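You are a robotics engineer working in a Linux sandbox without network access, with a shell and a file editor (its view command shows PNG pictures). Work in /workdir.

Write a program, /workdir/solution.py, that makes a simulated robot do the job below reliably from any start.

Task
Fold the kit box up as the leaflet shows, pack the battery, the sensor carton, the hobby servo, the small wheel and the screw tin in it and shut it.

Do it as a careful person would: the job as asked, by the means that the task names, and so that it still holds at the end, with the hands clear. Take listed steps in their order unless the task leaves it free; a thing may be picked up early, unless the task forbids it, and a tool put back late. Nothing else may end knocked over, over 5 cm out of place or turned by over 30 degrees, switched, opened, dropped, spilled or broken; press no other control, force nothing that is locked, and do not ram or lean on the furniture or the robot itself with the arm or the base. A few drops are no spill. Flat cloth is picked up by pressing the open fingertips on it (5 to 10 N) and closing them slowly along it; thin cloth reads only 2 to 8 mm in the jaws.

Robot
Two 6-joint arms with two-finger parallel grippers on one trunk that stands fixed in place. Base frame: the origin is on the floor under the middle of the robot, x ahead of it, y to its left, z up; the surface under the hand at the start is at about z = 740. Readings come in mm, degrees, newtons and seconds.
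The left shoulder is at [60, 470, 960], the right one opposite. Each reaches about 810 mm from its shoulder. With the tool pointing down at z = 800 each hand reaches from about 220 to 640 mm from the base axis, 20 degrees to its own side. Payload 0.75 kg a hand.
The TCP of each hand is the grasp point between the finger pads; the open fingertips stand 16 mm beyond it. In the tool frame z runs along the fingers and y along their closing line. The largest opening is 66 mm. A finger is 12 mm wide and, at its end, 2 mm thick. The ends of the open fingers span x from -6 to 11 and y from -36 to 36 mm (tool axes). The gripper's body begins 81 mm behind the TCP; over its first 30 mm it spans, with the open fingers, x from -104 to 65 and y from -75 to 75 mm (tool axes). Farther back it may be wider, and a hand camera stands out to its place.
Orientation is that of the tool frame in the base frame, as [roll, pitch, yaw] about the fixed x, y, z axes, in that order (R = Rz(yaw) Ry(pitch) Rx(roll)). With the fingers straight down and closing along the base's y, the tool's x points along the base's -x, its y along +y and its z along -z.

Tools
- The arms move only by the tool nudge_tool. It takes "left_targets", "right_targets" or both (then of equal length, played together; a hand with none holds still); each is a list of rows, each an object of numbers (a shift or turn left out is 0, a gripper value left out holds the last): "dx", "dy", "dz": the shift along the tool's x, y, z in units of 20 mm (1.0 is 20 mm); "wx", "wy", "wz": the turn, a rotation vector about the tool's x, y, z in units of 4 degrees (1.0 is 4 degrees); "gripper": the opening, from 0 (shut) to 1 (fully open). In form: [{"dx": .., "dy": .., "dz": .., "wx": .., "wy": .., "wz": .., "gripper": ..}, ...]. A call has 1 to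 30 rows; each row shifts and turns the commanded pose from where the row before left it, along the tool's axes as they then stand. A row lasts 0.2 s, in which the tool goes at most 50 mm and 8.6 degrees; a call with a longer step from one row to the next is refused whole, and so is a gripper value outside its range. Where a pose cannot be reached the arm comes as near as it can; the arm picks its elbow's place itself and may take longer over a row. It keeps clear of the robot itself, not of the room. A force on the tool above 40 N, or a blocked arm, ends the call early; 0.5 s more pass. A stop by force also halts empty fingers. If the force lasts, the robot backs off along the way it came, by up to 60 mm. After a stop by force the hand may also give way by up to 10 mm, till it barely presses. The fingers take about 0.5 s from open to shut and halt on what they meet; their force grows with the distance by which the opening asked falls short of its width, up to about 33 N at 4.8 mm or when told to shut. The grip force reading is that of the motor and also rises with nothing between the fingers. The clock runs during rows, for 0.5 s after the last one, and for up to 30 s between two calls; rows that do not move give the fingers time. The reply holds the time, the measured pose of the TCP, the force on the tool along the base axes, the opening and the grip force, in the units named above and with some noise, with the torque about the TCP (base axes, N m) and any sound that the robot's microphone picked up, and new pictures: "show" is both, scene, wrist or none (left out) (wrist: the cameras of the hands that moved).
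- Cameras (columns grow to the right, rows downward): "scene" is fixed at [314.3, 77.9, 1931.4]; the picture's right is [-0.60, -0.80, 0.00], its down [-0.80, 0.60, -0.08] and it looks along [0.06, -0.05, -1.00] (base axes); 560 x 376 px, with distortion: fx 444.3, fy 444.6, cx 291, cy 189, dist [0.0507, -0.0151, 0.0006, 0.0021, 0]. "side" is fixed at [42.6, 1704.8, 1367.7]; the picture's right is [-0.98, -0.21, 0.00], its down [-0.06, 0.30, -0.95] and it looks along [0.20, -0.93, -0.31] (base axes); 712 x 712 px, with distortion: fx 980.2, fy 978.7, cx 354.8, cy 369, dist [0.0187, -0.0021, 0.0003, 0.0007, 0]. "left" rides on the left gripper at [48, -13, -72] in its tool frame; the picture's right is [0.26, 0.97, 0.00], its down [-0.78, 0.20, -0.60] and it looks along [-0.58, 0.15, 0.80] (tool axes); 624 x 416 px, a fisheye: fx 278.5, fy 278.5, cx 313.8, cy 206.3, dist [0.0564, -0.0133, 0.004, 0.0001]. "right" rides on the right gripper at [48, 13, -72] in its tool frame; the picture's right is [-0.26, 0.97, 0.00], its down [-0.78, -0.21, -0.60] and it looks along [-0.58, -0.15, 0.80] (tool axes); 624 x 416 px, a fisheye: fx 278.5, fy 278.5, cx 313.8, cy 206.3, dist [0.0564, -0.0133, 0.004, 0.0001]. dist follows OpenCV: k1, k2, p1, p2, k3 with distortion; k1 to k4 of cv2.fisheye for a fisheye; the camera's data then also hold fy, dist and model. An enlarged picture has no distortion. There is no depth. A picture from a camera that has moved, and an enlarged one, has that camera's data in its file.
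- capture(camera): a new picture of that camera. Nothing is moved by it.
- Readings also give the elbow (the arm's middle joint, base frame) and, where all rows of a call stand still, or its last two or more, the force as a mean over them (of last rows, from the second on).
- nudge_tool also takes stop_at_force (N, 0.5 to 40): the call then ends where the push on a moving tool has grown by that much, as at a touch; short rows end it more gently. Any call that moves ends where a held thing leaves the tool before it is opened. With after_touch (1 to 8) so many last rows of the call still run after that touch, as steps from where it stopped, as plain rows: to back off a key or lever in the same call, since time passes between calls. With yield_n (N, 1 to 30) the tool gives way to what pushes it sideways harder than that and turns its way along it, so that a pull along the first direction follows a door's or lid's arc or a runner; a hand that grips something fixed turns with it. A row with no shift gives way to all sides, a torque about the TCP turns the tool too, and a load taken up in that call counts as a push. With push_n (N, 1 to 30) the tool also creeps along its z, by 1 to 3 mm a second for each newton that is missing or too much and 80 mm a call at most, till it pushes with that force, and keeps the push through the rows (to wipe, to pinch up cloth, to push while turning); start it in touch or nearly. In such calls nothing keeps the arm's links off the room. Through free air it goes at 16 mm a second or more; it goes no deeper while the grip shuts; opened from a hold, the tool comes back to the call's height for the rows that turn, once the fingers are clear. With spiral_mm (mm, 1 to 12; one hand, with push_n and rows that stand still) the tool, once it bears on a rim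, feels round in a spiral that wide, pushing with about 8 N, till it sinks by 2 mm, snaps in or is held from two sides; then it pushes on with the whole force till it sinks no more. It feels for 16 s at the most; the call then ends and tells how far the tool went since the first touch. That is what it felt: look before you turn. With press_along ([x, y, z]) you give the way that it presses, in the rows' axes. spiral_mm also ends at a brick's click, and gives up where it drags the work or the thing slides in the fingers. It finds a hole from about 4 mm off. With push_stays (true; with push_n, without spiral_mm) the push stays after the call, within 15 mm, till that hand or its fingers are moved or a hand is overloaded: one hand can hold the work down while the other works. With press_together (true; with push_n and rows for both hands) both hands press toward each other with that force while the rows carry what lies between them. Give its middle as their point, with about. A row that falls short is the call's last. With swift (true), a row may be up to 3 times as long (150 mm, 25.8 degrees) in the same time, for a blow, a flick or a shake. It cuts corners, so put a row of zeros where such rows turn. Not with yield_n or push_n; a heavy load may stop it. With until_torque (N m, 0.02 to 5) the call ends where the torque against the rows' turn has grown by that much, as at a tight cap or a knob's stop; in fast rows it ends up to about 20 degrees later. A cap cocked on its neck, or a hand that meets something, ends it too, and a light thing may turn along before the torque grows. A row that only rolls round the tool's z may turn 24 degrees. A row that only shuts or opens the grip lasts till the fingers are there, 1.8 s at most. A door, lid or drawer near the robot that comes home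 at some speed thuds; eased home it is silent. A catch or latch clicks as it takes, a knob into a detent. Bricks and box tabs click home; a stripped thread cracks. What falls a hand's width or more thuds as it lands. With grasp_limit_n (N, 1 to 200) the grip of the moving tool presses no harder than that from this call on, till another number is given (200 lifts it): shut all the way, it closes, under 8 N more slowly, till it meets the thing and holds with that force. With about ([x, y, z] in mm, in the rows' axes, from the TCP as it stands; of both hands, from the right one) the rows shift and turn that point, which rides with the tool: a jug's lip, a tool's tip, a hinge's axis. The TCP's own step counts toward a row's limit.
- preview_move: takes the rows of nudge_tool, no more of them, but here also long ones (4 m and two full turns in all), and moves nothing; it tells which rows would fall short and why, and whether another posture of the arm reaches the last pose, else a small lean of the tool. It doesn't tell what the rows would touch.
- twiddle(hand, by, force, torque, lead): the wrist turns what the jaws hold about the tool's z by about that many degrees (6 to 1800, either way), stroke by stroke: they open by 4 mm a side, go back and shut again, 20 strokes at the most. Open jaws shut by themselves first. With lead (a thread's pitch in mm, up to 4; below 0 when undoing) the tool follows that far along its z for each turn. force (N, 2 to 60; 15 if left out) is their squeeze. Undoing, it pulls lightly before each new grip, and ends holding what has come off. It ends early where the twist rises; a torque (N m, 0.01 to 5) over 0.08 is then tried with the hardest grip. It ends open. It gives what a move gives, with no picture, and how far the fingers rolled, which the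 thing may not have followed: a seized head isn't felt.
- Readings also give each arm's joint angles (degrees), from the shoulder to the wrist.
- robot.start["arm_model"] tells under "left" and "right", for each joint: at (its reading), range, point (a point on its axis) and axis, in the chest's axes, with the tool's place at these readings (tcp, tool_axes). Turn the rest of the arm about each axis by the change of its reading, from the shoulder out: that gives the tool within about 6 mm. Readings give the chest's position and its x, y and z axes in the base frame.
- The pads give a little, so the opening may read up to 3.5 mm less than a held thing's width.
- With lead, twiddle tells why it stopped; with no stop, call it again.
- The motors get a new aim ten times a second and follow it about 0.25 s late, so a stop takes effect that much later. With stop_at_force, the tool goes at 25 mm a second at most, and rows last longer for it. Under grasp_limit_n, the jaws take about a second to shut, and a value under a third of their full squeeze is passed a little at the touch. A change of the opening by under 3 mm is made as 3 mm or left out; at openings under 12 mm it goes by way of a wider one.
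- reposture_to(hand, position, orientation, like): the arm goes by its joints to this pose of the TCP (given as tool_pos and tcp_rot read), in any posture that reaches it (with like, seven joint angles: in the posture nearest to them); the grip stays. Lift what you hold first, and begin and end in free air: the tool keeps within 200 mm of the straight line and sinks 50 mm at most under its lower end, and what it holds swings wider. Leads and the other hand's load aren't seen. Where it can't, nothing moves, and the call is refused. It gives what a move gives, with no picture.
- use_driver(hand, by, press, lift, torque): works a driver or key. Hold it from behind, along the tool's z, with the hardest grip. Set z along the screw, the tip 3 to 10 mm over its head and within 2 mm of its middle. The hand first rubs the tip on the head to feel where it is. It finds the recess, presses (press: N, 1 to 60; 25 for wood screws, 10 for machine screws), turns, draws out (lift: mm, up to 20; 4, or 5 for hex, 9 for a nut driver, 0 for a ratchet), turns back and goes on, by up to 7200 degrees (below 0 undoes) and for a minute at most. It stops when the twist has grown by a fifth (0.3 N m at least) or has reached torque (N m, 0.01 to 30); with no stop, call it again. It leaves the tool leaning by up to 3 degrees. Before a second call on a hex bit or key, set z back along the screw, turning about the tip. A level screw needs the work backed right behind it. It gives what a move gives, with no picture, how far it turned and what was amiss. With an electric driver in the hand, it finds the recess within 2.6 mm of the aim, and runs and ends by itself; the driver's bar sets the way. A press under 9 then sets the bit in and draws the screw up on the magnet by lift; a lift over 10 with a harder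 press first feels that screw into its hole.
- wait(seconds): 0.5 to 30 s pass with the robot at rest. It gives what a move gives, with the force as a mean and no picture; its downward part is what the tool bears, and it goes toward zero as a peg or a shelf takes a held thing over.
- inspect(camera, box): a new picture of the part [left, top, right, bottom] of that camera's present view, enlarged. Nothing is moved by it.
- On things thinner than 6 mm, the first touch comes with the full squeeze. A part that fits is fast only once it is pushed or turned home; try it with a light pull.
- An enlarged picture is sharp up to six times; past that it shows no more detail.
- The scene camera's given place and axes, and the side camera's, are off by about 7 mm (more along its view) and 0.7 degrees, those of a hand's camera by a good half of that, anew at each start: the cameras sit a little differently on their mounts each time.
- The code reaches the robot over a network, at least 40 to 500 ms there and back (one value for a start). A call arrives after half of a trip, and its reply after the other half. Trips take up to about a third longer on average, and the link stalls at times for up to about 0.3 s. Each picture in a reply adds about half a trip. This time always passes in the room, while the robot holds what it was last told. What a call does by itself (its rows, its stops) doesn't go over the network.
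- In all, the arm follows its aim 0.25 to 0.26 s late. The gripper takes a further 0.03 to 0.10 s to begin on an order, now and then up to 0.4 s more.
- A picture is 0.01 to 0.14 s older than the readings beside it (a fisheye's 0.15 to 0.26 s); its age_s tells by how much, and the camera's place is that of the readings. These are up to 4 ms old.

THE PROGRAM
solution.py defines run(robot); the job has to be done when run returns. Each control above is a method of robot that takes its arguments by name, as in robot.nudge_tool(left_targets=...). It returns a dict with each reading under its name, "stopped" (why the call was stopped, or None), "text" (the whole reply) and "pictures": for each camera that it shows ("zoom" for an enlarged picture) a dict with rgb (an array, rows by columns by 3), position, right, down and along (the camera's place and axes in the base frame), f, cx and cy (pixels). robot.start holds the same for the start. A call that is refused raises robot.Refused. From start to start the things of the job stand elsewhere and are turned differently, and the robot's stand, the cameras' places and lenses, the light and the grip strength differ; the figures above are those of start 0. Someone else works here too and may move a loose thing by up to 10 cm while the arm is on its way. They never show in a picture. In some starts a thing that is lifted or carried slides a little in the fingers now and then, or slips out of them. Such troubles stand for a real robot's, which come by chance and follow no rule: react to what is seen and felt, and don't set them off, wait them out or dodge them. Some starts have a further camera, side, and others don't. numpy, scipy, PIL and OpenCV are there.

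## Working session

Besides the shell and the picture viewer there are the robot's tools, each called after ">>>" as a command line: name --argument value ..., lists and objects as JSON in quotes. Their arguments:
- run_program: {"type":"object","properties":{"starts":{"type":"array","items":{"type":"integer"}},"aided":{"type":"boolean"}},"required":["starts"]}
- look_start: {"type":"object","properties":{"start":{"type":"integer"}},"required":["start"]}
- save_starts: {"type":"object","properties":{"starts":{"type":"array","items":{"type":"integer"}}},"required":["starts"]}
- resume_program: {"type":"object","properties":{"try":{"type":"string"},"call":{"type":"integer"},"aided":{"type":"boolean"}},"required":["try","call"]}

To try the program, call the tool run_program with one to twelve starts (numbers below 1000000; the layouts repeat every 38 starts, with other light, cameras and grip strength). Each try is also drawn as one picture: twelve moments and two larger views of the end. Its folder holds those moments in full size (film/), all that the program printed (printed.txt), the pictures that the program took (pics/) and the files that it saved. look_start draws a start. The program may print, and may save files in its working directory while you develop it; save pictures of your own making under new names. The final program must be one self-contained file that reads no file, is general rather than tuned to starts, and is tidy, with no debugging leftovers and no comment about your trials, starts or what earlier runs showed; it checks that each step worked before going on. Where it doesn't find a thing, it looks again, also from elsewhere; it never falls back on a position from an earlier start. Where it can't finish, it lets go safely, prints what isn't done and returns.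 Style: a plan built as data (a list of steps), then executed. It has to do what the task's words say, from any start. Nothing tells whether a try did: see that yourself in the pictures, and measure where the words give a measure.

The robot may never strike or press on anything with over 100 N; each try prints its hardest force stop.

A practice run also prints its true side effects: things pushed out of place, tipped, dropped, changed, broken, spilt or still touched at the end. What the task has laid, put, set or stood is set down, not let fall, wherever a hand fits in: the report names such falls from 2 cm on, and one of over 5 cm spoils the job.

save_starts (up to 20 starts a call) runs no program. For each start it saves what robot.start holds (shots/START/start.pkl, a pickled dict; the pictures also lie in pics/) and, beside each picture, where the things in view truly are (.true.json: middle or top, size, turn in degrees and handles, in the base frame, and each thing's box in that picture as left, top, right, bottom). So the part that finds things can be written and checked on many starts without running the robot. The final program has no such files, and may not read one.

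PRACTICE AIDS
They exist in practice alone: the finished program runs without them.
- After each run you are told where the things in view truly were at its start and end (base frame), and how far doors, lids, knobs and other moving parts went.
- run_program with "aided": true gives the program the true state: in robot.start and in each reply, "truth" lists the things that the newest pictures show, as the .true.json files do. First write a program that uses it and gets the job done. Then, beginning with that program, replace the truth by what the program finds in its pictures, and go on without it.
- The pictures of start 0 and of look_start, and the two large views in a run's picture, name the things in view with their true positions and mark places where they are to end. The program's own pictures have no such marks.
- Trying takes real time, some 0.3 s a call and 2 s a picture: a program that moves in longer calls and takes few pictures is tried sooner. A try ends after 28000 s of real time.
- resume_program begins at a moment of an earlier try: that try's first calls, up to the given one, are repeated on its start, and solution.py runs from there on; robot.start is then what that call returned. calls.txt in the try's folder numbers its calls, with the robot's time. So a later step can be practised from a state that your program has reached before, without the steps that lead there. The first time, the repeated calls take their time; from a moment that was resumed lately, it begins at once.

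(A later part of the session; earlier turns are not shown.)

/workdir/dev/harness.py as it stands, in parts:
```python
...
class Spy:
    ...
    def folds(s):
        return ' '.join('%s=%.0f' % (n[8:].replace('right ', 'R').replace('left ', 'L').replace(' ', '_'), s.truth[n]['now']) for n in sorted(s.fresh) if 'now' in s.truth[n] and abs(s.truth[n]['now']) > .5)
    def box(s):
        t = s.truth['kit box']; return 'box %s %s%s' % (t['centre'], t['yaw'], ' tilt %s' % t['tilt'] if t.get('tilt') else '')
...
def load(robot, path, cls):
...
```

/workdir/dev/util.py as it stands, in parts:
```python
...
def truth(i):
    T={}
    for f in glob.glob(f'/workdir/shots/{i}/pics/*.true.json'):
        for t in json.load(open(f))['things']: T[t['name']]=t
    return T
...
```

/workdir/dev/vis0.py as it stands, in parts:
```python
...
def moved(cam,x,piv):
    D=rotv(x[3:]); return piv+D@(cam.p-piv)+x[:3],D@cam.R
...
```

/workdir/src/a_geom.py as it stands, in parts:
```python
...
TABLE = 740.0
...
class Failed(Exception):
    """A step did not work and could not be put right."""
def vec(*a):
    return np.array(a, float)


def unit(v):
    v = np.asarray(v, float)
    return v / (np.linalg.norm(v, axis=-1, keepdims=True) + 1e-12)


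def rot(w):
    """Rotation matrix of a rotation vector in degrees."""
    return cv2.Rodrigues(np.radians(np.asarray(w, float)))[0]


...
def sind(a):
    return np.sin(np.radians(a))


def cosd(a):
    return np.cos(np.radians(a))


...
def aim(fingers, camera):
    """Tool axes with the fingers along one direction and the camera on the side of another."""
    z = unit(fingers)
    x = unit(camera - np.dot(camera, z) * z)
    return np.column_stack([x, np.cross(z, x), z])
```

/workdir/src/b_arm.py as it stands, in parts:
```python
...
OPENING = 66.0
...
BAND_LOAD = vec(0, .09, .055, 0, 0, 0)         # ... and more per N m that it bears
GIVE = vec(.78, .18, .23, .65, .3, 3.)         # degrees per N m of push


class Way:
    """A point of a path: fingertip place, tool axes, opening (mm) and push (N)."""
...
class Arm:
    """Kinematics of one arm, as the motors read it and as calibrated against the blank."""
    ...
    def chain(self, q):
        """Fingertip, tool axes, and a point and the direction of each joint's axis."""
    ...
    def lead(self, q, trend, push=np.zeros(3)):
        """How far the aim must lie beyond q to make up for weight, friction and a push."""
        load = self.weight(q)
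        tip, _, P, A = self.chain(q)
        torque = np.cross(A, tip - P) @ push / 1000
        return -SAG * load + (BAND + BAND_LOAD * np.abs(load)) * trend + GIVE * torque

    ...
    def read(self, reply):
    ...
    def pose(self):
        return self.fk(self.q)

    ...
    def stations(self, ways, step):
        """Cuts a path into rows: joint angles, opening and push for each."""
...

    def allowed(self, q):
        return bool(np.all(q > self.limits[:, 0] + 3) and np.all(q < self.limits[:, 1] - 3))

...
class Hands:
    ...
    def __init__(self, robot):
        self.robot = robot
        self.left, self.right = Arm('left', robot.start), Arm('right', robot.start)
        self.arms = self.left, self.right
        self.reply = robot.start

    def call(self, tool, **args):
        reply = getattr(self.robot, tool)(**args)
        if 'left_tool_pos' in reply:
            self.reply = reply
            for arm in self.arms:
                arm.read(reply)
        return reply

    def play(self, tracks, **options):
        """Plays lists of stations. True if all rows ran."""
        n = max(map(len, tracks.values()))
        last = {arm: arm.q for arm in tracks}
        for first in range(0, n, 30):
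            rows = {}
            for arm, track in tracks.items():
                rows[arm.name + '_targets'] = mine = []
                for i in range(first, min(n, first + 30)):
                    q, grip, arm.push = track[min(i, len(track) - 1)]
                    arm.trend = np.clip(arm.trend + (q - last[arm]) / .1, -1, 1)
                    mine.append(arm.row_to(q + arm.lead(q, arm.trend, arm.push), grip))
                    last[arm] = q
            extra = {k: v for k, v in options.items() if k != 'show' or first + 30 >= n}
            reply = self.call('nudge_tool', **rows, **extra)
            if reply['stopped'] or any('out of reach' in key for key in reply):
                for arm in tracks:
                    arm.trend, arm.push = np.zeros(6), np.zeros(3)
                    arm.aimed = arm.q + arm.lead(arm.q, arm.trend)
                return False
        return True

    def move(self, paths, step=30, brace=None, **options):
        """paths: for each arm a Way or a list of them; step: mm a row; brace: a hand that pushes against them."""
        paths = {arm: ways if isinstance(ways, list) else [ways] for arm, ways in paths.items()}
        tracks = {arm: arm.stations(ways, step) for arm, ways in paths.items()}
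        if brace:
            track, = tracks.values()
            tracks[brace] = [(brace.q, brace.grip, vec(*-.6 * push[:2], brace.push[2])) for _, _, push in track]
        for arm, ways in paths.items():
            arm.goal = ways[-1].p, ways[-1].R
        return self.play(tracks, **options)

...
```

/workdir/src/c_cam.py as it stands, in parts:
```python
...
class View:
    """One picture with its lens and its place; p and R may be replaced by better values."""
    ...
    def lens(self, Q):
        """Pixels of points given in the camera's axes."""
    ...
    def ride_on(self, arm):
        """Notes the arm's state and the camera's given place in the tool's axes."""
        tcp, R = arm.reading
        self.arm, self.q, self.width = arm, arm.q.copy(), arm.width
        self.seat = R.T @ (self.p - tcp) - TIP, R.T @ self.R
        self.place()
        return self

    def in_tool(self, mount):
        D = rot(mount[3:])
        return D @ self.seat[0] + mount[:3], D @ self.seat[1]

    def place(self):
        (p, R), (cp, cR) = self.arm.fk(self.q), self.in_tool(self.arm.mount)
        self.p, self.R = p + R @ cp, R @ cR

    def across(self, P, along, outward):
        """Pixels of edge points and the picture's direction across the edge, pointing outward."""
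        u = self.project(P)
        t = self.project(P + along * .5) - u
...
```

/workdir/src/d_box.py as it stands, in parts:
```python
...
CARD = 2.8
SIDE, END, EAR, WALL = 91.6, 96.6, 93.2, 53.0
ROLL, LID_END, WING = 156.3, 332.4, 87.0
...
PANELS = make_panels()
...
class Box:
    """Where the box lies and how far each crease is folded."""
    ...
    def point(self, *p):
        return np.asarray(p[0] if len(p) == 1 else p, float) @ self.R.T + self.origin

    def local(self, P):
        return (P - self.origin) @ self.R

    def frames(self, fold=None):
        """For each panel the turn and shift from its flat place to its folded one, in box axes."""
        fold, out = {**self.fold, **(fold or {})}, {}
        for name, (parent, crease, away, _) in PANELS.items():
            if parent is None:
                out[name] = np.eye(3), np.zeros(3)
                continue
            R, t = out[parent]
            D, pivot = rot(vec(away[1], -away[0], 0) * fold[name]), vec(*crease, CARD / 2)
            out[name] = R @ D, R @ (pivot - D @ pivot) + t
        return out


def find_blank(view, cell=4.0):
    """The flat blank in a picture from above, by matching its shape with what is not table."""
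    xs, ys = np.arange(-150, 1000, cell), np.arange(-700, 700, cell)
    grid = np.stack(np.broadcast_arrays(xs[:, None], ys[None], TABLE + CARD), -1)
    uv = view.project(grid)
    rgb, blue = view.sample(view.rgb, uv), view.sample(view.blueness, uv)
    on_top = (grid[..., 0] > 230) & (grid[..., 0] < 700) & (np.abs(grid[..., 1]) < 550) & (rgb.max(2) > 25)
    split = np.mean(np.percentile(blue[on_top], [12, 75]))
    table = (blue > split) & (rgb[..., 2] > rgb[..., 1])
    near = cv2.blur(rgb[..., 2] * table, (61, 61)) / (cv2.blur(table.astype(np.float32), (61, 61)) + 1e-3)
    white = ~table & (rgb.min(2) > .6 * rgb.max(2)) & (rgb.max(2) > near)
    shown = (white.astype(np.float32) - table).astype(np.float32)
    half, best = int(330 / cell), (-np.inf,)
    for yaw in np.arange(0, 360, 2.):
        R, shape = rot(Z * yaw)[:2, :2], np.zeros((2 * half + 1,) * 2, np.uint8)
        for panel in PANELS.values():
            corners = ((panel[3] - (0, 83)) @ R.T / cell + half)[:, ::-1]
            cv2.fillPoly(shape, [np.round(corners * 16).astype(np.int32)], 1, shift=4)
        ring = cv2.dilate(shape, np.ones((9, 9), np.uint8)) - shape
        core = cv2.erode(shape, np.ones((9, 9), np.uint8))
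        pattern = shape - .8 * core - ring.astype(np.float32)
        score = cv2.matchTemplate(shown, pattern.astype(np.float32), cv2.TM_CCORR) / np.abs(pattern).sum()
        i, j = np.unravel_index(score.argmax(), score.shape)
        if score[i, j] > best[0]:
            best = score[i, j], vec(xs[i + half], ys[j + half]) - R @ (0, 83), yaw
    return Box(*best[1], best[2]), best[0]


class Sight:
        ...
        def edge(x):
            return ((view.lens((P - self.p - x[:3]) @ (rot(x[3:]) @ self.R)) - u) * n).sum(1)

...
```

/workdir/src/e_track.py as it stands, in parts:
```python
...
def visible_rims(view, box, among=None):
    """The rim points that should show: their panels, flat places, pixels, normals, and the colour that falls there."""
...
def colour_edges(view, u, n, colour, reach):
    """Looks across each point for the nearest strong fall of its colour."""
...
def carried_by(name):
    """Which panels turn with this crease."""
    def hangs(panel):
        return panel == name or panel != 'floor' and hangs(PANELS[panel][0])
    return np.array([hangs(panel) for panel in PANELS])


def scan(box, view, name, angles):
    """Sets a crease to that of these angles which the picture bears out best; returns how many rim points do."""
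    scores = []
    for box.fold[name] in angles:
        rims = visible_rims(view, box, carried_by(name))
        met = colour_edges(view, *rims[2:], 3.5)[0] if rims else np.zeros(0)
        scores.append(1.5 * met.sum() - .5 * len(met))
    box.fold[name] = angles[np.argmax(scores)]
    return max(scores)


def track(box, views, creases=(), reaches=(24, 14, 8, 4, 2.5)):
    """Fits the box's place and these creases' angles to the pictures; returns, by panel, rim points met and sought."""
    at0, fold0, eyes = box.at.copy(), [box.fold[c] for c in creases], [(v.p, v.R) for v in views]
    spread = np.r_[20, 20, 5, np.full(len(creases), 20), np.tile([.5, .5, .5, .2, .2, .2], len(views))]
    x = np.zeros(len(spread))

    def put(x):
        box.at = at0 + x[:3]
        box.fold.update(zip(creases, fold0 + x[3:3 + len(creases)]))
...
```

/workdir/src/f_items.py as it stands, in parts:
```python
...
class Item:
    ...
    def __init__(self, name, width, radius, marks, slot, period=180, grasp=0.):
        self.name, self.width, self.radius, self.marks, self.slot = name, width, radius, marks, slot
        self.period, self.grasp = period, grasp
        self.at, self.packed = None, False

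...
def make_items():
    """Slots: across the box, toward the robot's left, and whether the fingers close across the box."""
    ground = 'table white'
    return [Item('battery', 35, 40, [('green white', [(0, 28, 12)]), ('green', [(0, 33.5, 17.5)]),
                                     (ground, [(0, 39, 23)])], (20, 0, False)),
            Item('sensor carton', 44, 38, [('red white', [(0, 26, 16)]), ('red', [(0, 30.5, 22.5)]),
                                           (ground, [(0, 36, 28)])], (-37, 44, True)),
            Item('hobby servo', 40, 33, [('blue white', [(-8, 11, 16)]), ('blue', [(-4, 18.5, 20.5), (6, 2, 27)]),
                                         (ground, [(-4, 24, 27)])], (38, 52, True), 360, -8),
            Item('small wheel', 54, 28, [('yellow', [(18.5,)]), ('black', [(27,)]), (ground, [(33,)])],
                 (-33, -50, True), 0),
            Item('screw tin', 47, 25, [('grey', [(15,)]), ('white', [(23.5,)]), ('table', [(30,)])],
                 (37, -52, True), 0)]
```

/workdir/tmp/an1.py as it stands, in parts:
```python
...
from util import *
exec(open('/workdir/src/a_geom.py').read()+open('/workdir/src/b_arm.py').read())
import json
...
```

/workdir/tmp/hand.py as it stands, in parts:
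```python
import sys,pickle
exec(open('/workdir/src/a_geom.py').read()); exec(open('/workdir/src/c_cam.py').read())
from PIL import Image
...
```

View /workdir/tmp/a.png

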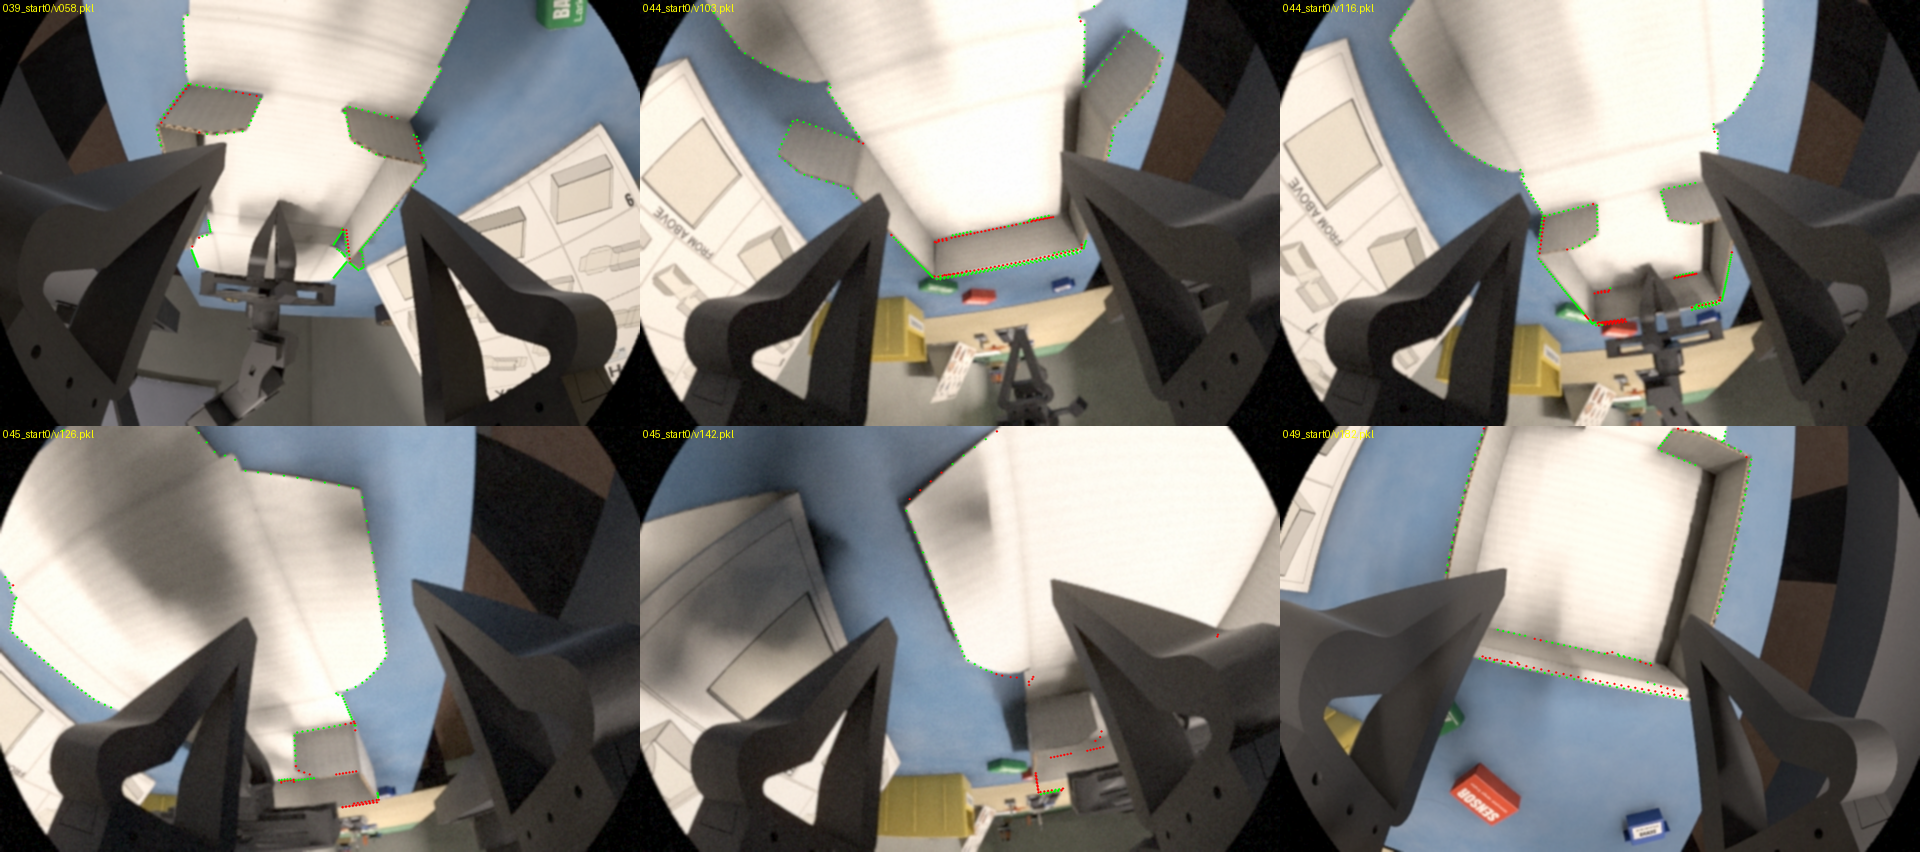

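```bash
cd /workdir && python3 - <<'E'
import sys,pickle; sys.path.insert(0,'dev')
exec(open('dev/off.py').read())
s=pickle.load(open('shots/0/start.pkl','rb')); a=Arm('left',s)
print(a.points, a.axes, a.tip0, a.tool, a.home)
p,R,P,A=a.chain(a.q); print((P[4]-p)@R, np.linalg.norm(P[2]-P[1]), np.linalg.norm(P[4]-P[2]))
for q3 in (2,5,8,11,15,20,30):
    q=a.q.copy(); q[2]=q3; P=a.chain(q)[2]; print(q3, np.linalg.norm(P[4]-P[1]))
E
grep -h "miss\|^cal" runs/054_start{1,9,16,37}/out.txt | cut -c1-70 | paste - - | head -30
```

```text
[[  60.1  470.   912.2]
 [  60.1  470.   960.2]
 [ 140.1  400.3 1247.1]
 [ 290.8  268.9 1243.2]
 [ 366.2  203.2 1241.2]
 [ 364.8  204.1 1136.5]] [[ 0.   0.  -1. ]
 [ 0.7  0.8  0. ]
 [ 0.7  0.8  0. ]
 [-0.8  0.7  0. ]
 [ 0.7  0.8 -0. ]
 [ 0.  -0.   1. ]] [ 360.1  205.3 1025. ] [[-1.  0. -0.]
 [ 0.  1.  0.]
 [ 0.  0. -1.]] [41.1  9.1 82.   0.1 89.8 40.9]
[  -3.4   -0.  -216.2] 305.89164748322247 300.00738324414334
2 603.9479530591981
5 605.0127623679189
8 605.6629654978422
11 605.8981167055751
15 605.5657776963078
20 604.1130698805474
30 597.7630485468408
0 left 133 miss [12.3 12.5  0.2  1.  -0.4 -1.6]	0 right 169 miss [18.2 10.6 -5.8 -1.2  4.9  2.6]
cal 0.1260635661154687 [368.4  34.7 166.8]	1 left 196 miss [-0.8 -3.1 -0.7  0.6 -0.1 -0.3]
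1 right 186 miss [-1.2 -1.6  0.5  0.6 -0.  -0.1]	2 left 187 miss [ 3.9 -2.6 -0.5  0.1  0.5  0.7]
2 right 158 miss [-0.4  1.  -0.3  0.4 -0.3 -0.5]	3 left 111 miss [ 2.6 -2.8 -0.9 -0.5  0.3  0.2]
3 right 97 miss [-2.7 -0.2  1.1  0.2 -0.6 -0.3]	4 left 101 miss [-0.2 -3.4  0.9  0.7 -0.3  0.3]
4 right 100 miss [ 0.2 -3.6 -1.3  0.5  0.2 -0.4]	5 left 118 miss [ 1.6 -3.4 -0.4  0.1 -0.2  0.1]
5 right 99 miss [-0.8 -2.1 -0.6 -0.   0.2 -0.3]	cal 0.7225147122227737 [369.1  33.5 167.4]
0 left 196 miss [-9.1  1.3  5.2  1.4 -4.7  1.4]	0 right 252 miss [-5.4  6.1 -1.3  2.7 -0.6 -3.1]
cal 0.07395733438028661 [421.4  84.4 192.5]	1 left 231 miss [-0.4 -2.7 -0.5  0.5 -0.5  0. ]
1 right 173 miss [-2.7 -0.5 -0.1  0.5 -0.4  0.1]	2 left 250 miss [ 4.3 -3.2 -1.8  0.8  0.1  0.6]
2 right 240 miss [-1.9  3.8 -2.2 -0.2 -0.7 -0.4]	3 left 204 miss [ 2.5  0.4 -0.1 -0.1  0.4  0.2]
3 right 186 miss [-1.9  4.5 -1.7 -0.3 -0.1 -0.1]	4 left 106 miss [ 0.3 -2.3 -0.1  0.2 -0.3  0.4]
4 right 84 miss [-2.1 -1.9 -1.   0.8 -0.1 -0.1]	5 left 117 miss [ 0.  -1.9  0.3 -0.  -0.2  0.3]
5 right 90 miss [-0.4  1.  -2.2  0.5  0.4 -0. ]	cal 0.7247716351742655 [421.7  82.7 193.9]
0 left 248 miss [13.6 20.9  0.8 -1.6  0.6 -3. ]	0 right 243 miss [ 2.4 20.1 -1.2  0.9 -1.7 -0.1]
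cal 0.07193698284752176 [468.  -55.6   4.2]	1 left 196 miss [ 2.1  1.3  0.1  0.1  0.2 -0.1]
1 right 217 miss [ 1.4  0.7  0.3 -0.2  0.4 -0.1]	2 left 231 miss [ 1.5  2.5 -0.7 -0.   0.2  0.1]
2 right 292 miss [-0.4 -0.2 -0.9 -0.2  0.1 -0.3]	3 left 229 miss [ 0.6  2.  -0.9  0.1  0.   0. ]
3 right 217 miss [ 0.4 -1.5 -0.3 -0.2  0.  -0. ]	4 left 79 miss [-1.1 -1.  -0.9  0.2  0.1 -0.1]
4 right 87 miss [-1.  -0.6 -1.7 -0.1 -0.3  0.2]	5 left 93 miss [-0.8 -1.1 -1.3  0.2 -0.2 -0. ]
5 right 97 miss [-0.4 -1.7 -0.4 -0.1 -0.2 -0. ]	cal 0.4695668090712367 [470.1 -55.6   4. ]
0 left 168 miss [-7.4  0.4  3.1  2.2 -0.  -1.8]	0 right 155 miss [-7.7  6.6  1.1 -1.8 -0.3  0.7]
cal 0.10488233541278862 [390.9 -15.8 145.3]	1 left 213 miss [ 1.8 -3.1 -1.2  0.1  0.1 -0. ]
1 right 176 miss [-0.2 -1.7 -0.8  0.8 -0.2  0.2]	2 left 202 miss [ 4.1 -3.3 -2.3  0.1  0.3  0.3]
2 right 145 miss [ 1.4 -0.  -1.5  0.3 -0.5  0.2]	3 left 154 miss [ 2.3 -2.1 -1.5  0.1  0.1 -0.1]
3 right 144 miss [-0.2 -0.5 -0.5  0.  -0.4  0.5]	4 left 85 miss [ 0.6 -1.5 -1.5  0.2  0.1  0.2]
4 right 100 miss [-0.  -2.4 -4.4  0.8  0.1 -0.1]	5 left 103 miss [ 0.9 -2.2 -1.7 -0.2  0.1  0. ]
5 right 74 miss [-1.8 -1.7 -2.2  0.4 -0.1 -0.1]	cal 0.5802955826421787 [392.  -13.8 145.4]
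```

```bash
cd /workdir
cat > src/g_paths.py <<'E'


# ---------------------------------------------------------------- paths that fold card
# A crease keeps about 0.6 of the angle at which it was held, so each is bent well past its goal.

LID = LID_END - END - WALL
HIGH = 55.0                                    # height of the folded walls
KEEPS = .6


def polar(r, angle):
    return r * vec(cosd(angle), sind(angle))


def lean(box, toward, angle, camera):
    """Tool axes of a hand that leans toward one side of the box with its camera on another."""
    return box.R @ aim(-Z * cosd(angle) - vec(*toward, 0) * sind(angle), vec(*camera, 0))


def finger_reach(R, sign, toward, height=None):
    """How far a finger stands out from its tip's inner edge in a direction: at the tip, or at a height over it."""
    edges = np.array([(x, sign * y, 0) for x in (4.9, -4.9) for y in (0, 2.5)]) @ R.T
    if height is not None:
        slopes = np.array([(x, sign * y, -1) for x in (.21, -.35) for y in (.09, .42)]) @ R.T
        edges = edges + slopes * ((height - edges[:, 2]) / slopes[:, 2])[:, None]
    return (edges @ toward).max()


def touching(p, R, force=0, **options):
    """The way at which the lowest corner of the shut fingertips lies on a level face at p."""
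    return Way(p - R[:, 2] * 4.85 * abs(R[2, 0] / R[2, 2]), R, 0, -Z * force, **options)


def moment(length, angle, rest=0):
    """What a crease of this length takes to bend, N mm."""
    return length * max(1.05, .67 + .0065 * angle) * np.clip((angle - rest) / (10 + .7 * rest), 0, 1)


class Cut:
    """The upright plane across a crease that lies on the table; u points outward, the fingers close along it."""

    def __init__(self, box, at, out, camera, pitch=0):
        self.origin, self.u, self.camera = box.point(*at, 0), box.R @ vec(*out, 0), box.R @ vec(*camera, 0)
        self.upright = aim(-Z * cosd(pitch) - self.camera * sind(pitch), self.camera)
        self.corner = 4.85 * np.tan(np.radians(pitch))

    def v(self, u, z):
        return self.u * u + Z * z

    def R(self, tilt):
        return rot(np.cross(Z, self.u) * tilt) @ self.upright

    def way(self, u, z, tilt, half, push=(0, 0), **options):
        """The hand leans outward by tilt; the point (u, z) lies outward of the fingertips' middle by half."""
        R = self.R(tilt)
        p = self.origin + self.v(u - half * cosd(tilt), z + half * sind(tilt)) - R[:, 2] * self.corner
        return Way(p, R, push=self.v(*push), **options)

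    def finger(self, arm, side):
        """Where the outer (1) or the inner (-1) fingertip is, as (u, z)."""
        p, R = arm.pose()
        p = p + R[:, 1] * np.sign(R[:, 1] @ self.u) * side * arm.width / 2 + R[:, 2] * self.corner - self.origin
        return vec(p @ self.u, p[2])

    def bent(self, arm):
        """The angle of a panel that lies against the outer finger."""
        u, z = self.finger(arm, 1) + (1.5, -CARD / 2)
        return np.degrees(np.arctan2(z, u) + np.arcsin(CARD / 2 / np.hypot(u, z)))


def pinch_ways(cut, width, rest, turn):
    """One fingertip pins the card inside the crease, the other grips the panel's cut edge and swings it up."""
    inside, rise, wide = 8.5, width * sind(rest), min(OPENING, width + 15)

    def at(z, tilt, opening, force=0, **options):
        return cut.way(-inside, z + 2.5 * sind(max(tilt, 0)), -tilt, -opening / 2, (0, -force), **options)

    def span(tilt):
        return inside * cosd(tilt) + np.sqrt(width ** 2 - (rise + inside * sind(tilt)) ** 2)

    land = [at(12 + rise, -2, wide, grip=wide), at(5, -2, wide, step=4), at(CARD, -2, wide, 24, step=1)]
    swing = [at(CARD, -2, span(0), 26, grip=span(0) - 11, step=3, dwell=5), at(CARD, 3, span(3), 24, step=4),
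             at(CARD, turn, span(turn), 22, step=9, dwell=6),
             at(CARD + 2, turn * .8, wide, grip=wide, step=5), at(10, turn / 2, wide, step=8), at(45, 0, wide)]
    return land, swing


def bend_ways(cut, width, length, rest, most, press):
    """The outer finger pushes a raised panel over by its edge, then by its face; and the way back."""
    def way(q, push=(0, 0), **options):
        return cut.way(*q, 4, OPENING / 2, push, **options)

    def at(angle, depth, share=1., down=0., extra=0., **options):
        under, M = vec(0, CARD / 2) + polar(CARD / 2, angle - 90), moment(length, angle, rest)
        if angle <= 90:
            inward = max(M / width, np.interp(angle, (35, 60), (6, 0)))
            q = under + polar(width, angle) - (0, depth)
            push = vec(-inward, max(0, M / width - inward * sind(angle)) * cosd(angle) - down)
        else:
            q = under + polar(width - depth, angle)
            push = (polar(1, angle + 90) - polar(min(.5, (angle - 90) / 100), angle)) * M / (width - depth)
        return way(q, push * share + polar(extra, angle + 90), **options)

    depth = min(14, width * sind(rest) - 1)
    u, z = polar(width, min(rest, 90)) - (0, depth)
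    bend = [way((u + 7, z + depth + 15), grip=OPENING), way((u + 7, z + 3), step=10), way((u + 6, z), step=3),
            at(rest, depth, step=2.5, dwell=1)]
    for angle in np.linspace(rest, most, int((most - rest) / 7) + 2)[1:]:
        bend.append(at(angle, np.interp(angle, (55, 90), (depth, 14)),
                       down=np.interp(angle, (45, 65), (0, 4 * (depth < 13))), step=8))
    if press:
        bend.append(at(most + 1, 14, extra=press, step=.25))
    end = KEEPS * most
    back = [at(angle, 14, .8 * (angle - end) / (most - end), step=12) for angle in np.linspace(most, end, 7)[1:]]
    u = max(0, width * cosd(end)) + 10
    return bend, back + [way((u, width - 14), step=10), way((u, width + 25))]


def square_ways(cut):
    """The outer finger nudges a wall that leans outward upright."""
    def at(u, z, force=0, **options):
        return cut.way(u, z, 4, OPENING / 2, (-force, 0), **options)
    return [at(18, 72, grip=OPENING), at(18, 38, step=12), at(-2, 38, 3, step=4, dwell=4), at(10, 38, step=4), at(12, 75)]


def ear_ways(box, side, end, rest, most=148, r=44., height=14.):
    """One finger sweeps a side wall's ear inward, low down; and the way back."""
    R = Cut(box, (0, 0), (side, 0), (0, end), 20).R(6)
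    sign = np.sign(R[:, 1] @ box.R[:, 0] * side)

    def finger(p, opening, **options):
        return Way(p - R[:, 1] * sign * opening / 2, R, opening, **options)

    def at(angle, opening, share, off=0., **options):
        ahead = box.R @ vec(-side * cosd(angle), -end * sind(angle), 0)
        reach = max(finger_reach(R, sign, ahead), finger_reach(R, sign, ahead, 50 - height))
        p = box.point(side * (SIDE - r * sind(angle)), end * (EAR + r * cosd(angle)), height)
        push = ahead * share * moment(47, angle + 45) / r
        return finger(p - ahead * (reach + CARD / 2 + off), opening, push=push, **options)

    outside = box.point(side * (SIDE + 54), end * (EAR + np.interp(rest, (-62, -45), (2, 30))), height)
    bend = [finger(outside + Z * 65, OPENING), finger(outside, OPENING),
            finger(box.point(side * (SIDE + 25), end * (EAR + 34), height), OPENING, step=10)]
    bend += [at(a, np.interp(a, (10, 70), (OPENING, 30)), 1, step=9) for a in np.linspace(0, most, 14)]
    last = KEEPS * most - 5
    back = [at(a, 30, .9 * (a - last) / (most - last), step=14) for a in np.linspace(most, last, 5)[1:]]
    clear = at(last, 30, 0, 8)
    return bend, back + [clear, Way(clear.p + Z * 60, R)]


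def inner_point(front, over, r, off=0.):
    """A point on the inner wall's outer face, r from its crease; over: the sum of the two upper creases."""
    return (vec(0, CARD / 2) + polar(WALL, front) + polar(6.7, front + over / 2) + polar(r, front + over)
            + polar(CARD / 2 + off, front + over - 90))


def raise_ways(cut, rise):
    """The outer finger pushes front wall and inner wall up together by the raised far edge."""
    def at(u, z, push=(0, 0), tilt=4, **options):
        return cut.way(u, z, tilt, OPENING / 2, push, **options)

    length, depth = 109., min(12, rise - .5)
    ways = [at(length + 8, rise + 35, grip=OPENING), at(length + 8, rise - depth + 3, step=10),
            at(length + 7, rise - depth, step=3), at(length, rise - depth, (-6, 0), step=2.5, dwell=2)]
    for angle in np.linspace(np.degrees(rise / length), 60, 8)[1:]:
        inward = np.interp(angle, (20, 50), (6, 3))
        push = -inward, (2 - inward * sind(angle)) / cosd(angle) - 2 * (angle > 35)
        q = polar(length, angle) - (0, np.interp(angle, (35, 60), (depth, 12)))
        ways.append(at(*q, push, step=5 if angle < 15 else 8))
    for front, over, tilt in ((70, 10, 6), (85, 15, 10), (88, 25, 14), (88, 40, 18)):
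        past = front + over > 90
        r = 50 - 14 * past
        q = inner_point(front, over, r) - (0, 14 * (not past))
        ways.append(at(*q, polar(230 / (r + 6 + WALL * cosd(over)), front + over + 90), tilt, step=10))
    ways[-1].dwell = 8
    return ways + [at(10, 85, tilt=10, step=14), at(50, 85, step=14), at(80, 80, step=14), at(80, 130)]


def roll_ways(cut, front, over, r=36.):
    """The inner finger rolls the inner wall over the ears while the outer one backs the front wall."""
    def at(front, over, tilt, force, opening=None, off=0., **options):
        angle = front + over
        q = inner_point(front, over, r, off) if angle > 90 else inner_point(front, over, 50.1, off) - (0, 50.1 - r)
        q = q + (2.3, -1) if angle < 155 else q
        opening = opening or (2 - q[0]) / cosd(tilt)
        return cut.way(*q, tilt, -opening / 2, polar(force, angle + 90), grip=opening, **options)

    first = at(front, over, 24, 0, OPENING, 9)
    ways = [Way(first.p + Z * 40, first.R, OPENING), first, at(front, over, 24, 1, OPENING, step=4)]
    for a, b, tilt, force, opening, step in (
            (68, over + 8, 24, 2.5, OPENING, 10), (82, 35, 24, 3.5, OPENING, 10), (88, 55, 24, 6, OPENING, 8),
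            (88, 75, 24, 8, OPENING, 7), (88, 92, 24, 10, 60, 7), (89, 110, 22, 10, None, 5),
            (90, 135, 16, 8, None, 5), (90, 155, 8, 4, None, 5), (90, 170, 0, 0, None, 4)):
        if a >= front and b > over:
            ways.append(at(a, b, tilt, force, opening, step=step, dwell=2 * (b in (55, 92, 135, 170))))
    shut = at(90, 180, 0, 0, step=4, dwell=5)
    shut.grip = 0
    return ways + [shut]


def shear_ways(cut, u, z):
    """The fingers, shut on the double wall, lean inward and so draw the inner wall down."""
    return [cut.way(u, z - 2, -tilt, -(8 + 32 * sind(tilt - 5)) / 2, (0, -10), grip=0, step=4, dwell=5)
            for tilt in (6, 12, 18)]


def lid_point(back, lid, r, off=0.):
    """A point (y, z) on the lid's middle plane, r from its crease and off toward its inner side."""
    return vec(END, CARD / 2) + polar(WALL, back) + polar(r, back + lid) + polar(off, back + lid + 90)


def loosen_ways(box, near, most=56):
    """The lid is lifted by its flap and put back, after which its edge stands clear of the table."""
    cut = Cut(box, (0, 0), (0, 1), (near, 0))

    def at(angle, **options):
        q = lid_point(angle / 2, angle / 2, LID) + polar(22, 90 + angle / 4)
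        return cut.way(*q, -angle / 4, 0, **options)

    grasp = [Way(at(0).p + Z * 60, at(0).R, 54), at(0, step=10), at(0, grip=0, dwell=6)]
    lift = [at(angle, step=14) for angle in np.linspace(0, most, 6)[1:]]
    free = at(most * KEEPS, grip=60, dwell=2)
    return grasp, lift, [at(most * KEEPS, step=14), free, Way(free.p + box.R @ vec(0, 10, 70), at(0).R, step=14)]


def lid_ways(box, near, rest):
    """One finger pushes the lid up by its edge, then over by its face, while the other backs the back wall."""
    R = Cut(box, (0, 0), (0, 1), (near, 0)).R(30)
    rear = np.sign(R[:, 1] @ box.R[:, 1])

    def at(back, lid, r, opening, push=(0, 0), off=0., **options):
        ahead = box.R @ vec(0, *polar(1, max(back + lid, 85) + 90))
        if back + lid > 85:
            p = box.point(0, *lid_point(back, lid, r, -CARD / 2)) - ahead * (finger_reach(R, -rear, ahead) + off)
        else:
            p = box.point(0, *lid_point(back, lid, LID + 1, -CARD / 2)) - Z * (LID - r)
            p = p - ahead * (finger_reach(R, -rear, ahead, LID - r) + off)
        if lid > 60:
            opening = min(opening, (END + 2.5 - box.local(p)[1]) / cosd(30))
        return Way(p + R[:, 1] * rear * opening / 2, R, opening, box.R @ vec(0, *push), **options)

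    start = sum(rest)
    if start < 60:
        r = LID - min(25, lid_point(*rest, LID)[1] - 9)
        first = at(*rest, r, 0, off=32)
        over = [Way(first.p + Z * 90, R, 0), first, at(*rest, r, 0, off=16, step=6),
                at(*rest, r, 0, (-3, 0), off=5, step=3, dwell=2)]
        for angle in np.linspace(start, 90, 13)[1:]:
            push = np.interp(angle, (30, 60), (-3, -1.5)), np.interp(angle, (10, 30), (.7, 0))
            over.append(at(angle * .8, angle * .2, np.interp(angle, (60, 90), (r, 130)),
                           np.interp(angle, (40, 80), (0, OPENING)), push, max(0, 6 - angle / 4),
                           step=8 if angle < 20 else 16))
    else:
        first = at(*rest, 120, OPENING, off=30)
        over = [Way(first.p + box.R @ vec(0, 30, 50), R, OPENING), first, at(*rest, 110, OPENING, (-1, 0), step=8)]
    over += [at(82, 20, 90, OPENING, (-2, 0), step=14), at(88, 24, 52, OPENING, (-3, -1), step=12),
             at(90, 32, 52, OPENING, (-4.5, -1), step=5, dwell=3)]
    down = [at(90, lid, r, OPENING, polar(3.8, 180 + lid) - (1, 0), step=4) for lid, r in ((45, 54), (58, 56), (71, 57))]
    return over + down[:2], down[2]


def tuck_ways(box, near, flap, lid=71, r=26.):
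    """The shut fingers bend the flap in under the half-shut lid and lead it behind the front wall."""
    R = Cut(box, (0, 0), (0, -1), (near, 0)).R(27)
    inner = np.sign(R[:, 1] @ box.R[:, 1])

    def at(lid, flap, force=0., down=0., off=0., **options):
        angle = 90 + lid + flap
        ahead = box.R @ vec(0, *polar(1, angle + 90))
        p = box.point(0, *(lid_point(90, lid, LID) + polar(r, angle) + polar(CARD / 2 + off, angle - 90)))
        return Way(p - ahead * finger_reach(R, inner, ahead), R, 0, box.R @ vec(0, force, -down), **options)

    last = 183 - lid
    ways = [at(lid, flap, off=30), at(lid, flap, step=6)]
    ways += [at(lid, a, np.interp(a, (flap, last), (2, 12)), step=4) for a in np.linspace(flap, last, 5)[1:]]
    ways[-1].dwell = 4
    return ways + [at(a, 183 - a, 12, 1, step=5) for a in (76, 80.5)]
E
python3 - <<'E'
import re
p='/workdir/src/b_arm.py'; s=open(p).read()
s=s.replace('''GIVE = vec(.78, .18, .23, .65, .3, 3.)         # degrees per N m of push
''','''GIVE = vec(.78, .18, .23, .65, .3, 3.)         # degrees per N m of push
STRETCH = 592.0                                # the wrist's farthest easy distance from the shoulder
''')
s=s.replace('''    def allowed(self, q):''','''    def eased(self, way):
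        """The way itself, or if that is too far, with the hand leaning back toward the shoulder."""
        axis = np.cross(unit((way.p - self.points[1]) * (1, 1, 0)), Z)
        for angle in range(0, 50, 3):
            R = rot(axis * angle) @ way.R
            if np.linalg.norm(way.p - R @ vec(3.4, 0, 216.2) - self.points[1]) < STRETCH:
                break
        return Way(way.p, R, way.grip, way.push, way.step, way.dwell)

    def route(self, way, height):
        """Ways up, across at a height above the table and down to a way, turning as the wrist allows."""
        p, R = self.pose()
        top = max(TABLE + height, min(p[2], way.p[2]))
        up = [Way(p + Z, R, step=.5)] if self.push.any() else []
        up += [self.eased(Way(vec(*p[:2], top), R))] if p[2] < top - 8 else []
        down = [self.eased(Way(vec(*way.p[:2], top), way.R, way.grip))] if way.p[2] < top - 8 else []
        try:
            self.stations(up + down + [way], 40)
        except Failed:
            middle = vec(*(p + way.p)[:2] / 2, top)
            up.append(self.eased(Way(middle, aim(-Z, self.points[1] - middle))))
        return up + down + [way]

    def allowed(self, q):''')
s=s.replace('''        self.reply = robot.start

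''','''        self.reply, self.clicks = robot.start, 0

''')
s=s.replace('''            self.reply = reply
            for arm''','''            self.reply = reply
            self.clicks += str(reply.get('heard')).count('click')
            for arm''')
s=s.replace('"""Plays lists of stations. True if all rows ran."""','"""Plays lists of stations."""')
s=s.replace('''                for arm in tracks:
                    arm.trend, arm.push = np.zeros(6), np.zeros(3)
                    arm.aimed = arm.q + arm.lead(arm.q, arm.trend)
                return False
        return True
''','''                for arm in tracks:
                    arm.trend, arm.push = np.zeros(6), np.zeros(3)
                    arm.aimed = arm.q + arm.lead(arm.q, arm.trend)
                raise Failed(reply['stopped'] or 'a hand fell short of its way')
''')
s=s.replace("        return self.play(tracks, **options)","        self.play(tracks, **options)")
open(p,'w').write(s)

p='/workdir/src/c_cam.py'; s=open(p).read()
s=s.replace('''        self.place()
        return self

''','''        self.place()
        self.hide_fingers()
        return self

    def hide_fingers(self):
        p, R = self.in_tool(self.arm.mount)
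        for side in (1, -1):
            rings = [[(x, side * (self.width / 2 + y), -h) for x in (-7 - .35 * h, 7 + .3 * h) for y in (-1, 4 + .42 * h)]
                     for h in (-2, 15, 30, 42, 52, 60, 68)]
            pixels = self.lens((np.array(rings) - p) @ R).astype(np.int32)
            for pair in zip(pixels, pixels[1:]):
                cv2.fillConvexPoly(self.hidden, cv2.convexHull(np.vstack(pair)), 1)

''')
open(p,'w').write(s)

p='/workdir/src/e_track.py'; s=open(p).read()
a=s.index('def scan('); b=s.index('def track(')
s=s[:a]+'''def scan(box, view, folds):
    """Folds the box in that of these ways which the picture bears out best; returns its score."""
    scores, among = [], np.any([carried_by(name) for name in folds[0]], 0)
    for fold in folds:
        box.fold.update(fold)
        rims = visible_rims(view, box, among)
        met = colour_edges(view, *rims[2:], 3.5)[0] if rims else np.zeros(0)
        scores.append(1.5 * met.sum() - .5 * len(met))
    box.fold.update(folds[np.argmax(scores)])
    return max(scores)


'''+s[b:]
open(p,'w').write(s)

p='/workdir/src/d_box.py'; s=open(p).read()
s=s.replace('''    def frames(self, fold=None):
        """For each panel the turn and shift from its flat place to its folded one, in box axes."""
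        fold, out = {**self.fold, **(fold or {})}, {}
''','''    def moved(self, at):
        other = Box(*at)
        other.fold = dict(self.fold)
        return other

    def outlines(self):
        """Each panel's corners as they now stand, in box axes."""
        return [np.c_[panel[3], np.full(len(panel[3]), CARD / 2)] @ R.T + t
                for panel, (R, t) in zip(PANELS.values(), self.frames().values())]

    def frames(self):
        """For each panel the turn and shift from its flat place to its folded one, in box axes."""
        out = {}
''').replace("vec(away[1], -away[0], 0) * fold[name])","vec(away[1], -away[0], 0) * self.fold[name])")
s=s.replace('''def find_blank(view, cell=4.0):
    """The flat blank in a picture from above, by matching its shape with what is not table."""''','''def find_box(view, box, yaws, cell=4.0):
    """Puts the box where its shape best matches what is white in a picture from above; returns the match (0 to 1)."""''')
s=s.replace("    for yaw in np.arange(0, 360, 2.):\n        R, shape","    for yaw in yaws:\n        R, shape")
s=s.replace('''        for panel in PANELS.values():
            corners = ((panel[3] - (0, 83)) @ R.T''','''        for outline in box.outlines():
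            corners = ((outline[:, :2] - (0, 83)) @ R.T''')
s=s.replace("    return Box(*best[1], best[2]), best[0]","    box.at = vec(*best[1], best[2])\n    return best[0]")
open(p,'w').write(s)

p='/workdir/src/f_items.py'; s=open(p).read()
s=s.replace("(20, 0, False)","(-30, 0, False)").replace("(-37, 44, True)","(36, 46, True)").replace("(38, 52, True)","(-37, 52, True)").replace("(-33, -50, True)","(33, -44, True)").replace("(37, -52, True)","(-36, -52, True)")
s=s.replace('"""Slots: across the box, toward the robot\'s left, and whether the fingers close across the box."""','"""Slots: away from the robot, toward its left, and whether the fingers close across the box."""')
s=s.replace("        self.at, self.packed = None, False","        self.at, self.score = None, 0.")
open(p,'w').write(s)
E
python3 - <<'E'
exec(open('/workdir/dev/off.py').read())
sc=[]
for i in range(0,38,3):
    v=View(util.load(f'/workdir/shots/{i}/pics/000_scene')); b=Box(0,0,0); t=time.time(); s=find_box(v,b,np.arange(0,360,2.)); T=util.truth(i)['kit box']
    print(i,'%.2f'%s,b.at-np.r_[T['centre'][:2],T['yaw']%360],'%.1f'%(time.time()-t),end=' | ')
E
```

```text
0 0.72 [-8.  3.  1.] 0.6 | 3 0.80 [-12.1   8.5   1. ] 0.5 | 6 0.91 [10.9 -0.5  0. ] 0.5 | 9 0.78 [-6.1  4.5  0. ] 0.5 | 12 0.73 [5.3 6.2 2. ] 0.6 | 15 0.75 [-9.1 -2.1  1. ] 0.6 | 18 0.77 [-2.1 -9.2  0. ] 0.5 | 21 0.79 [ 2.2 -5.2  0. ] 0.5 | 24 0.78 [-26.8   3.8   0. ] 0.5 | 27 0.62 [ 6.6 -6.1  1. ] 0.5 | 30 0.77 [-8.3 -4.5  1. ] 0.5 | 33 0.75 [-1.1  4.9  1. ] 0.5 | 36 0.72 [18.  -7.3  1. ] 0.5 | 
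```

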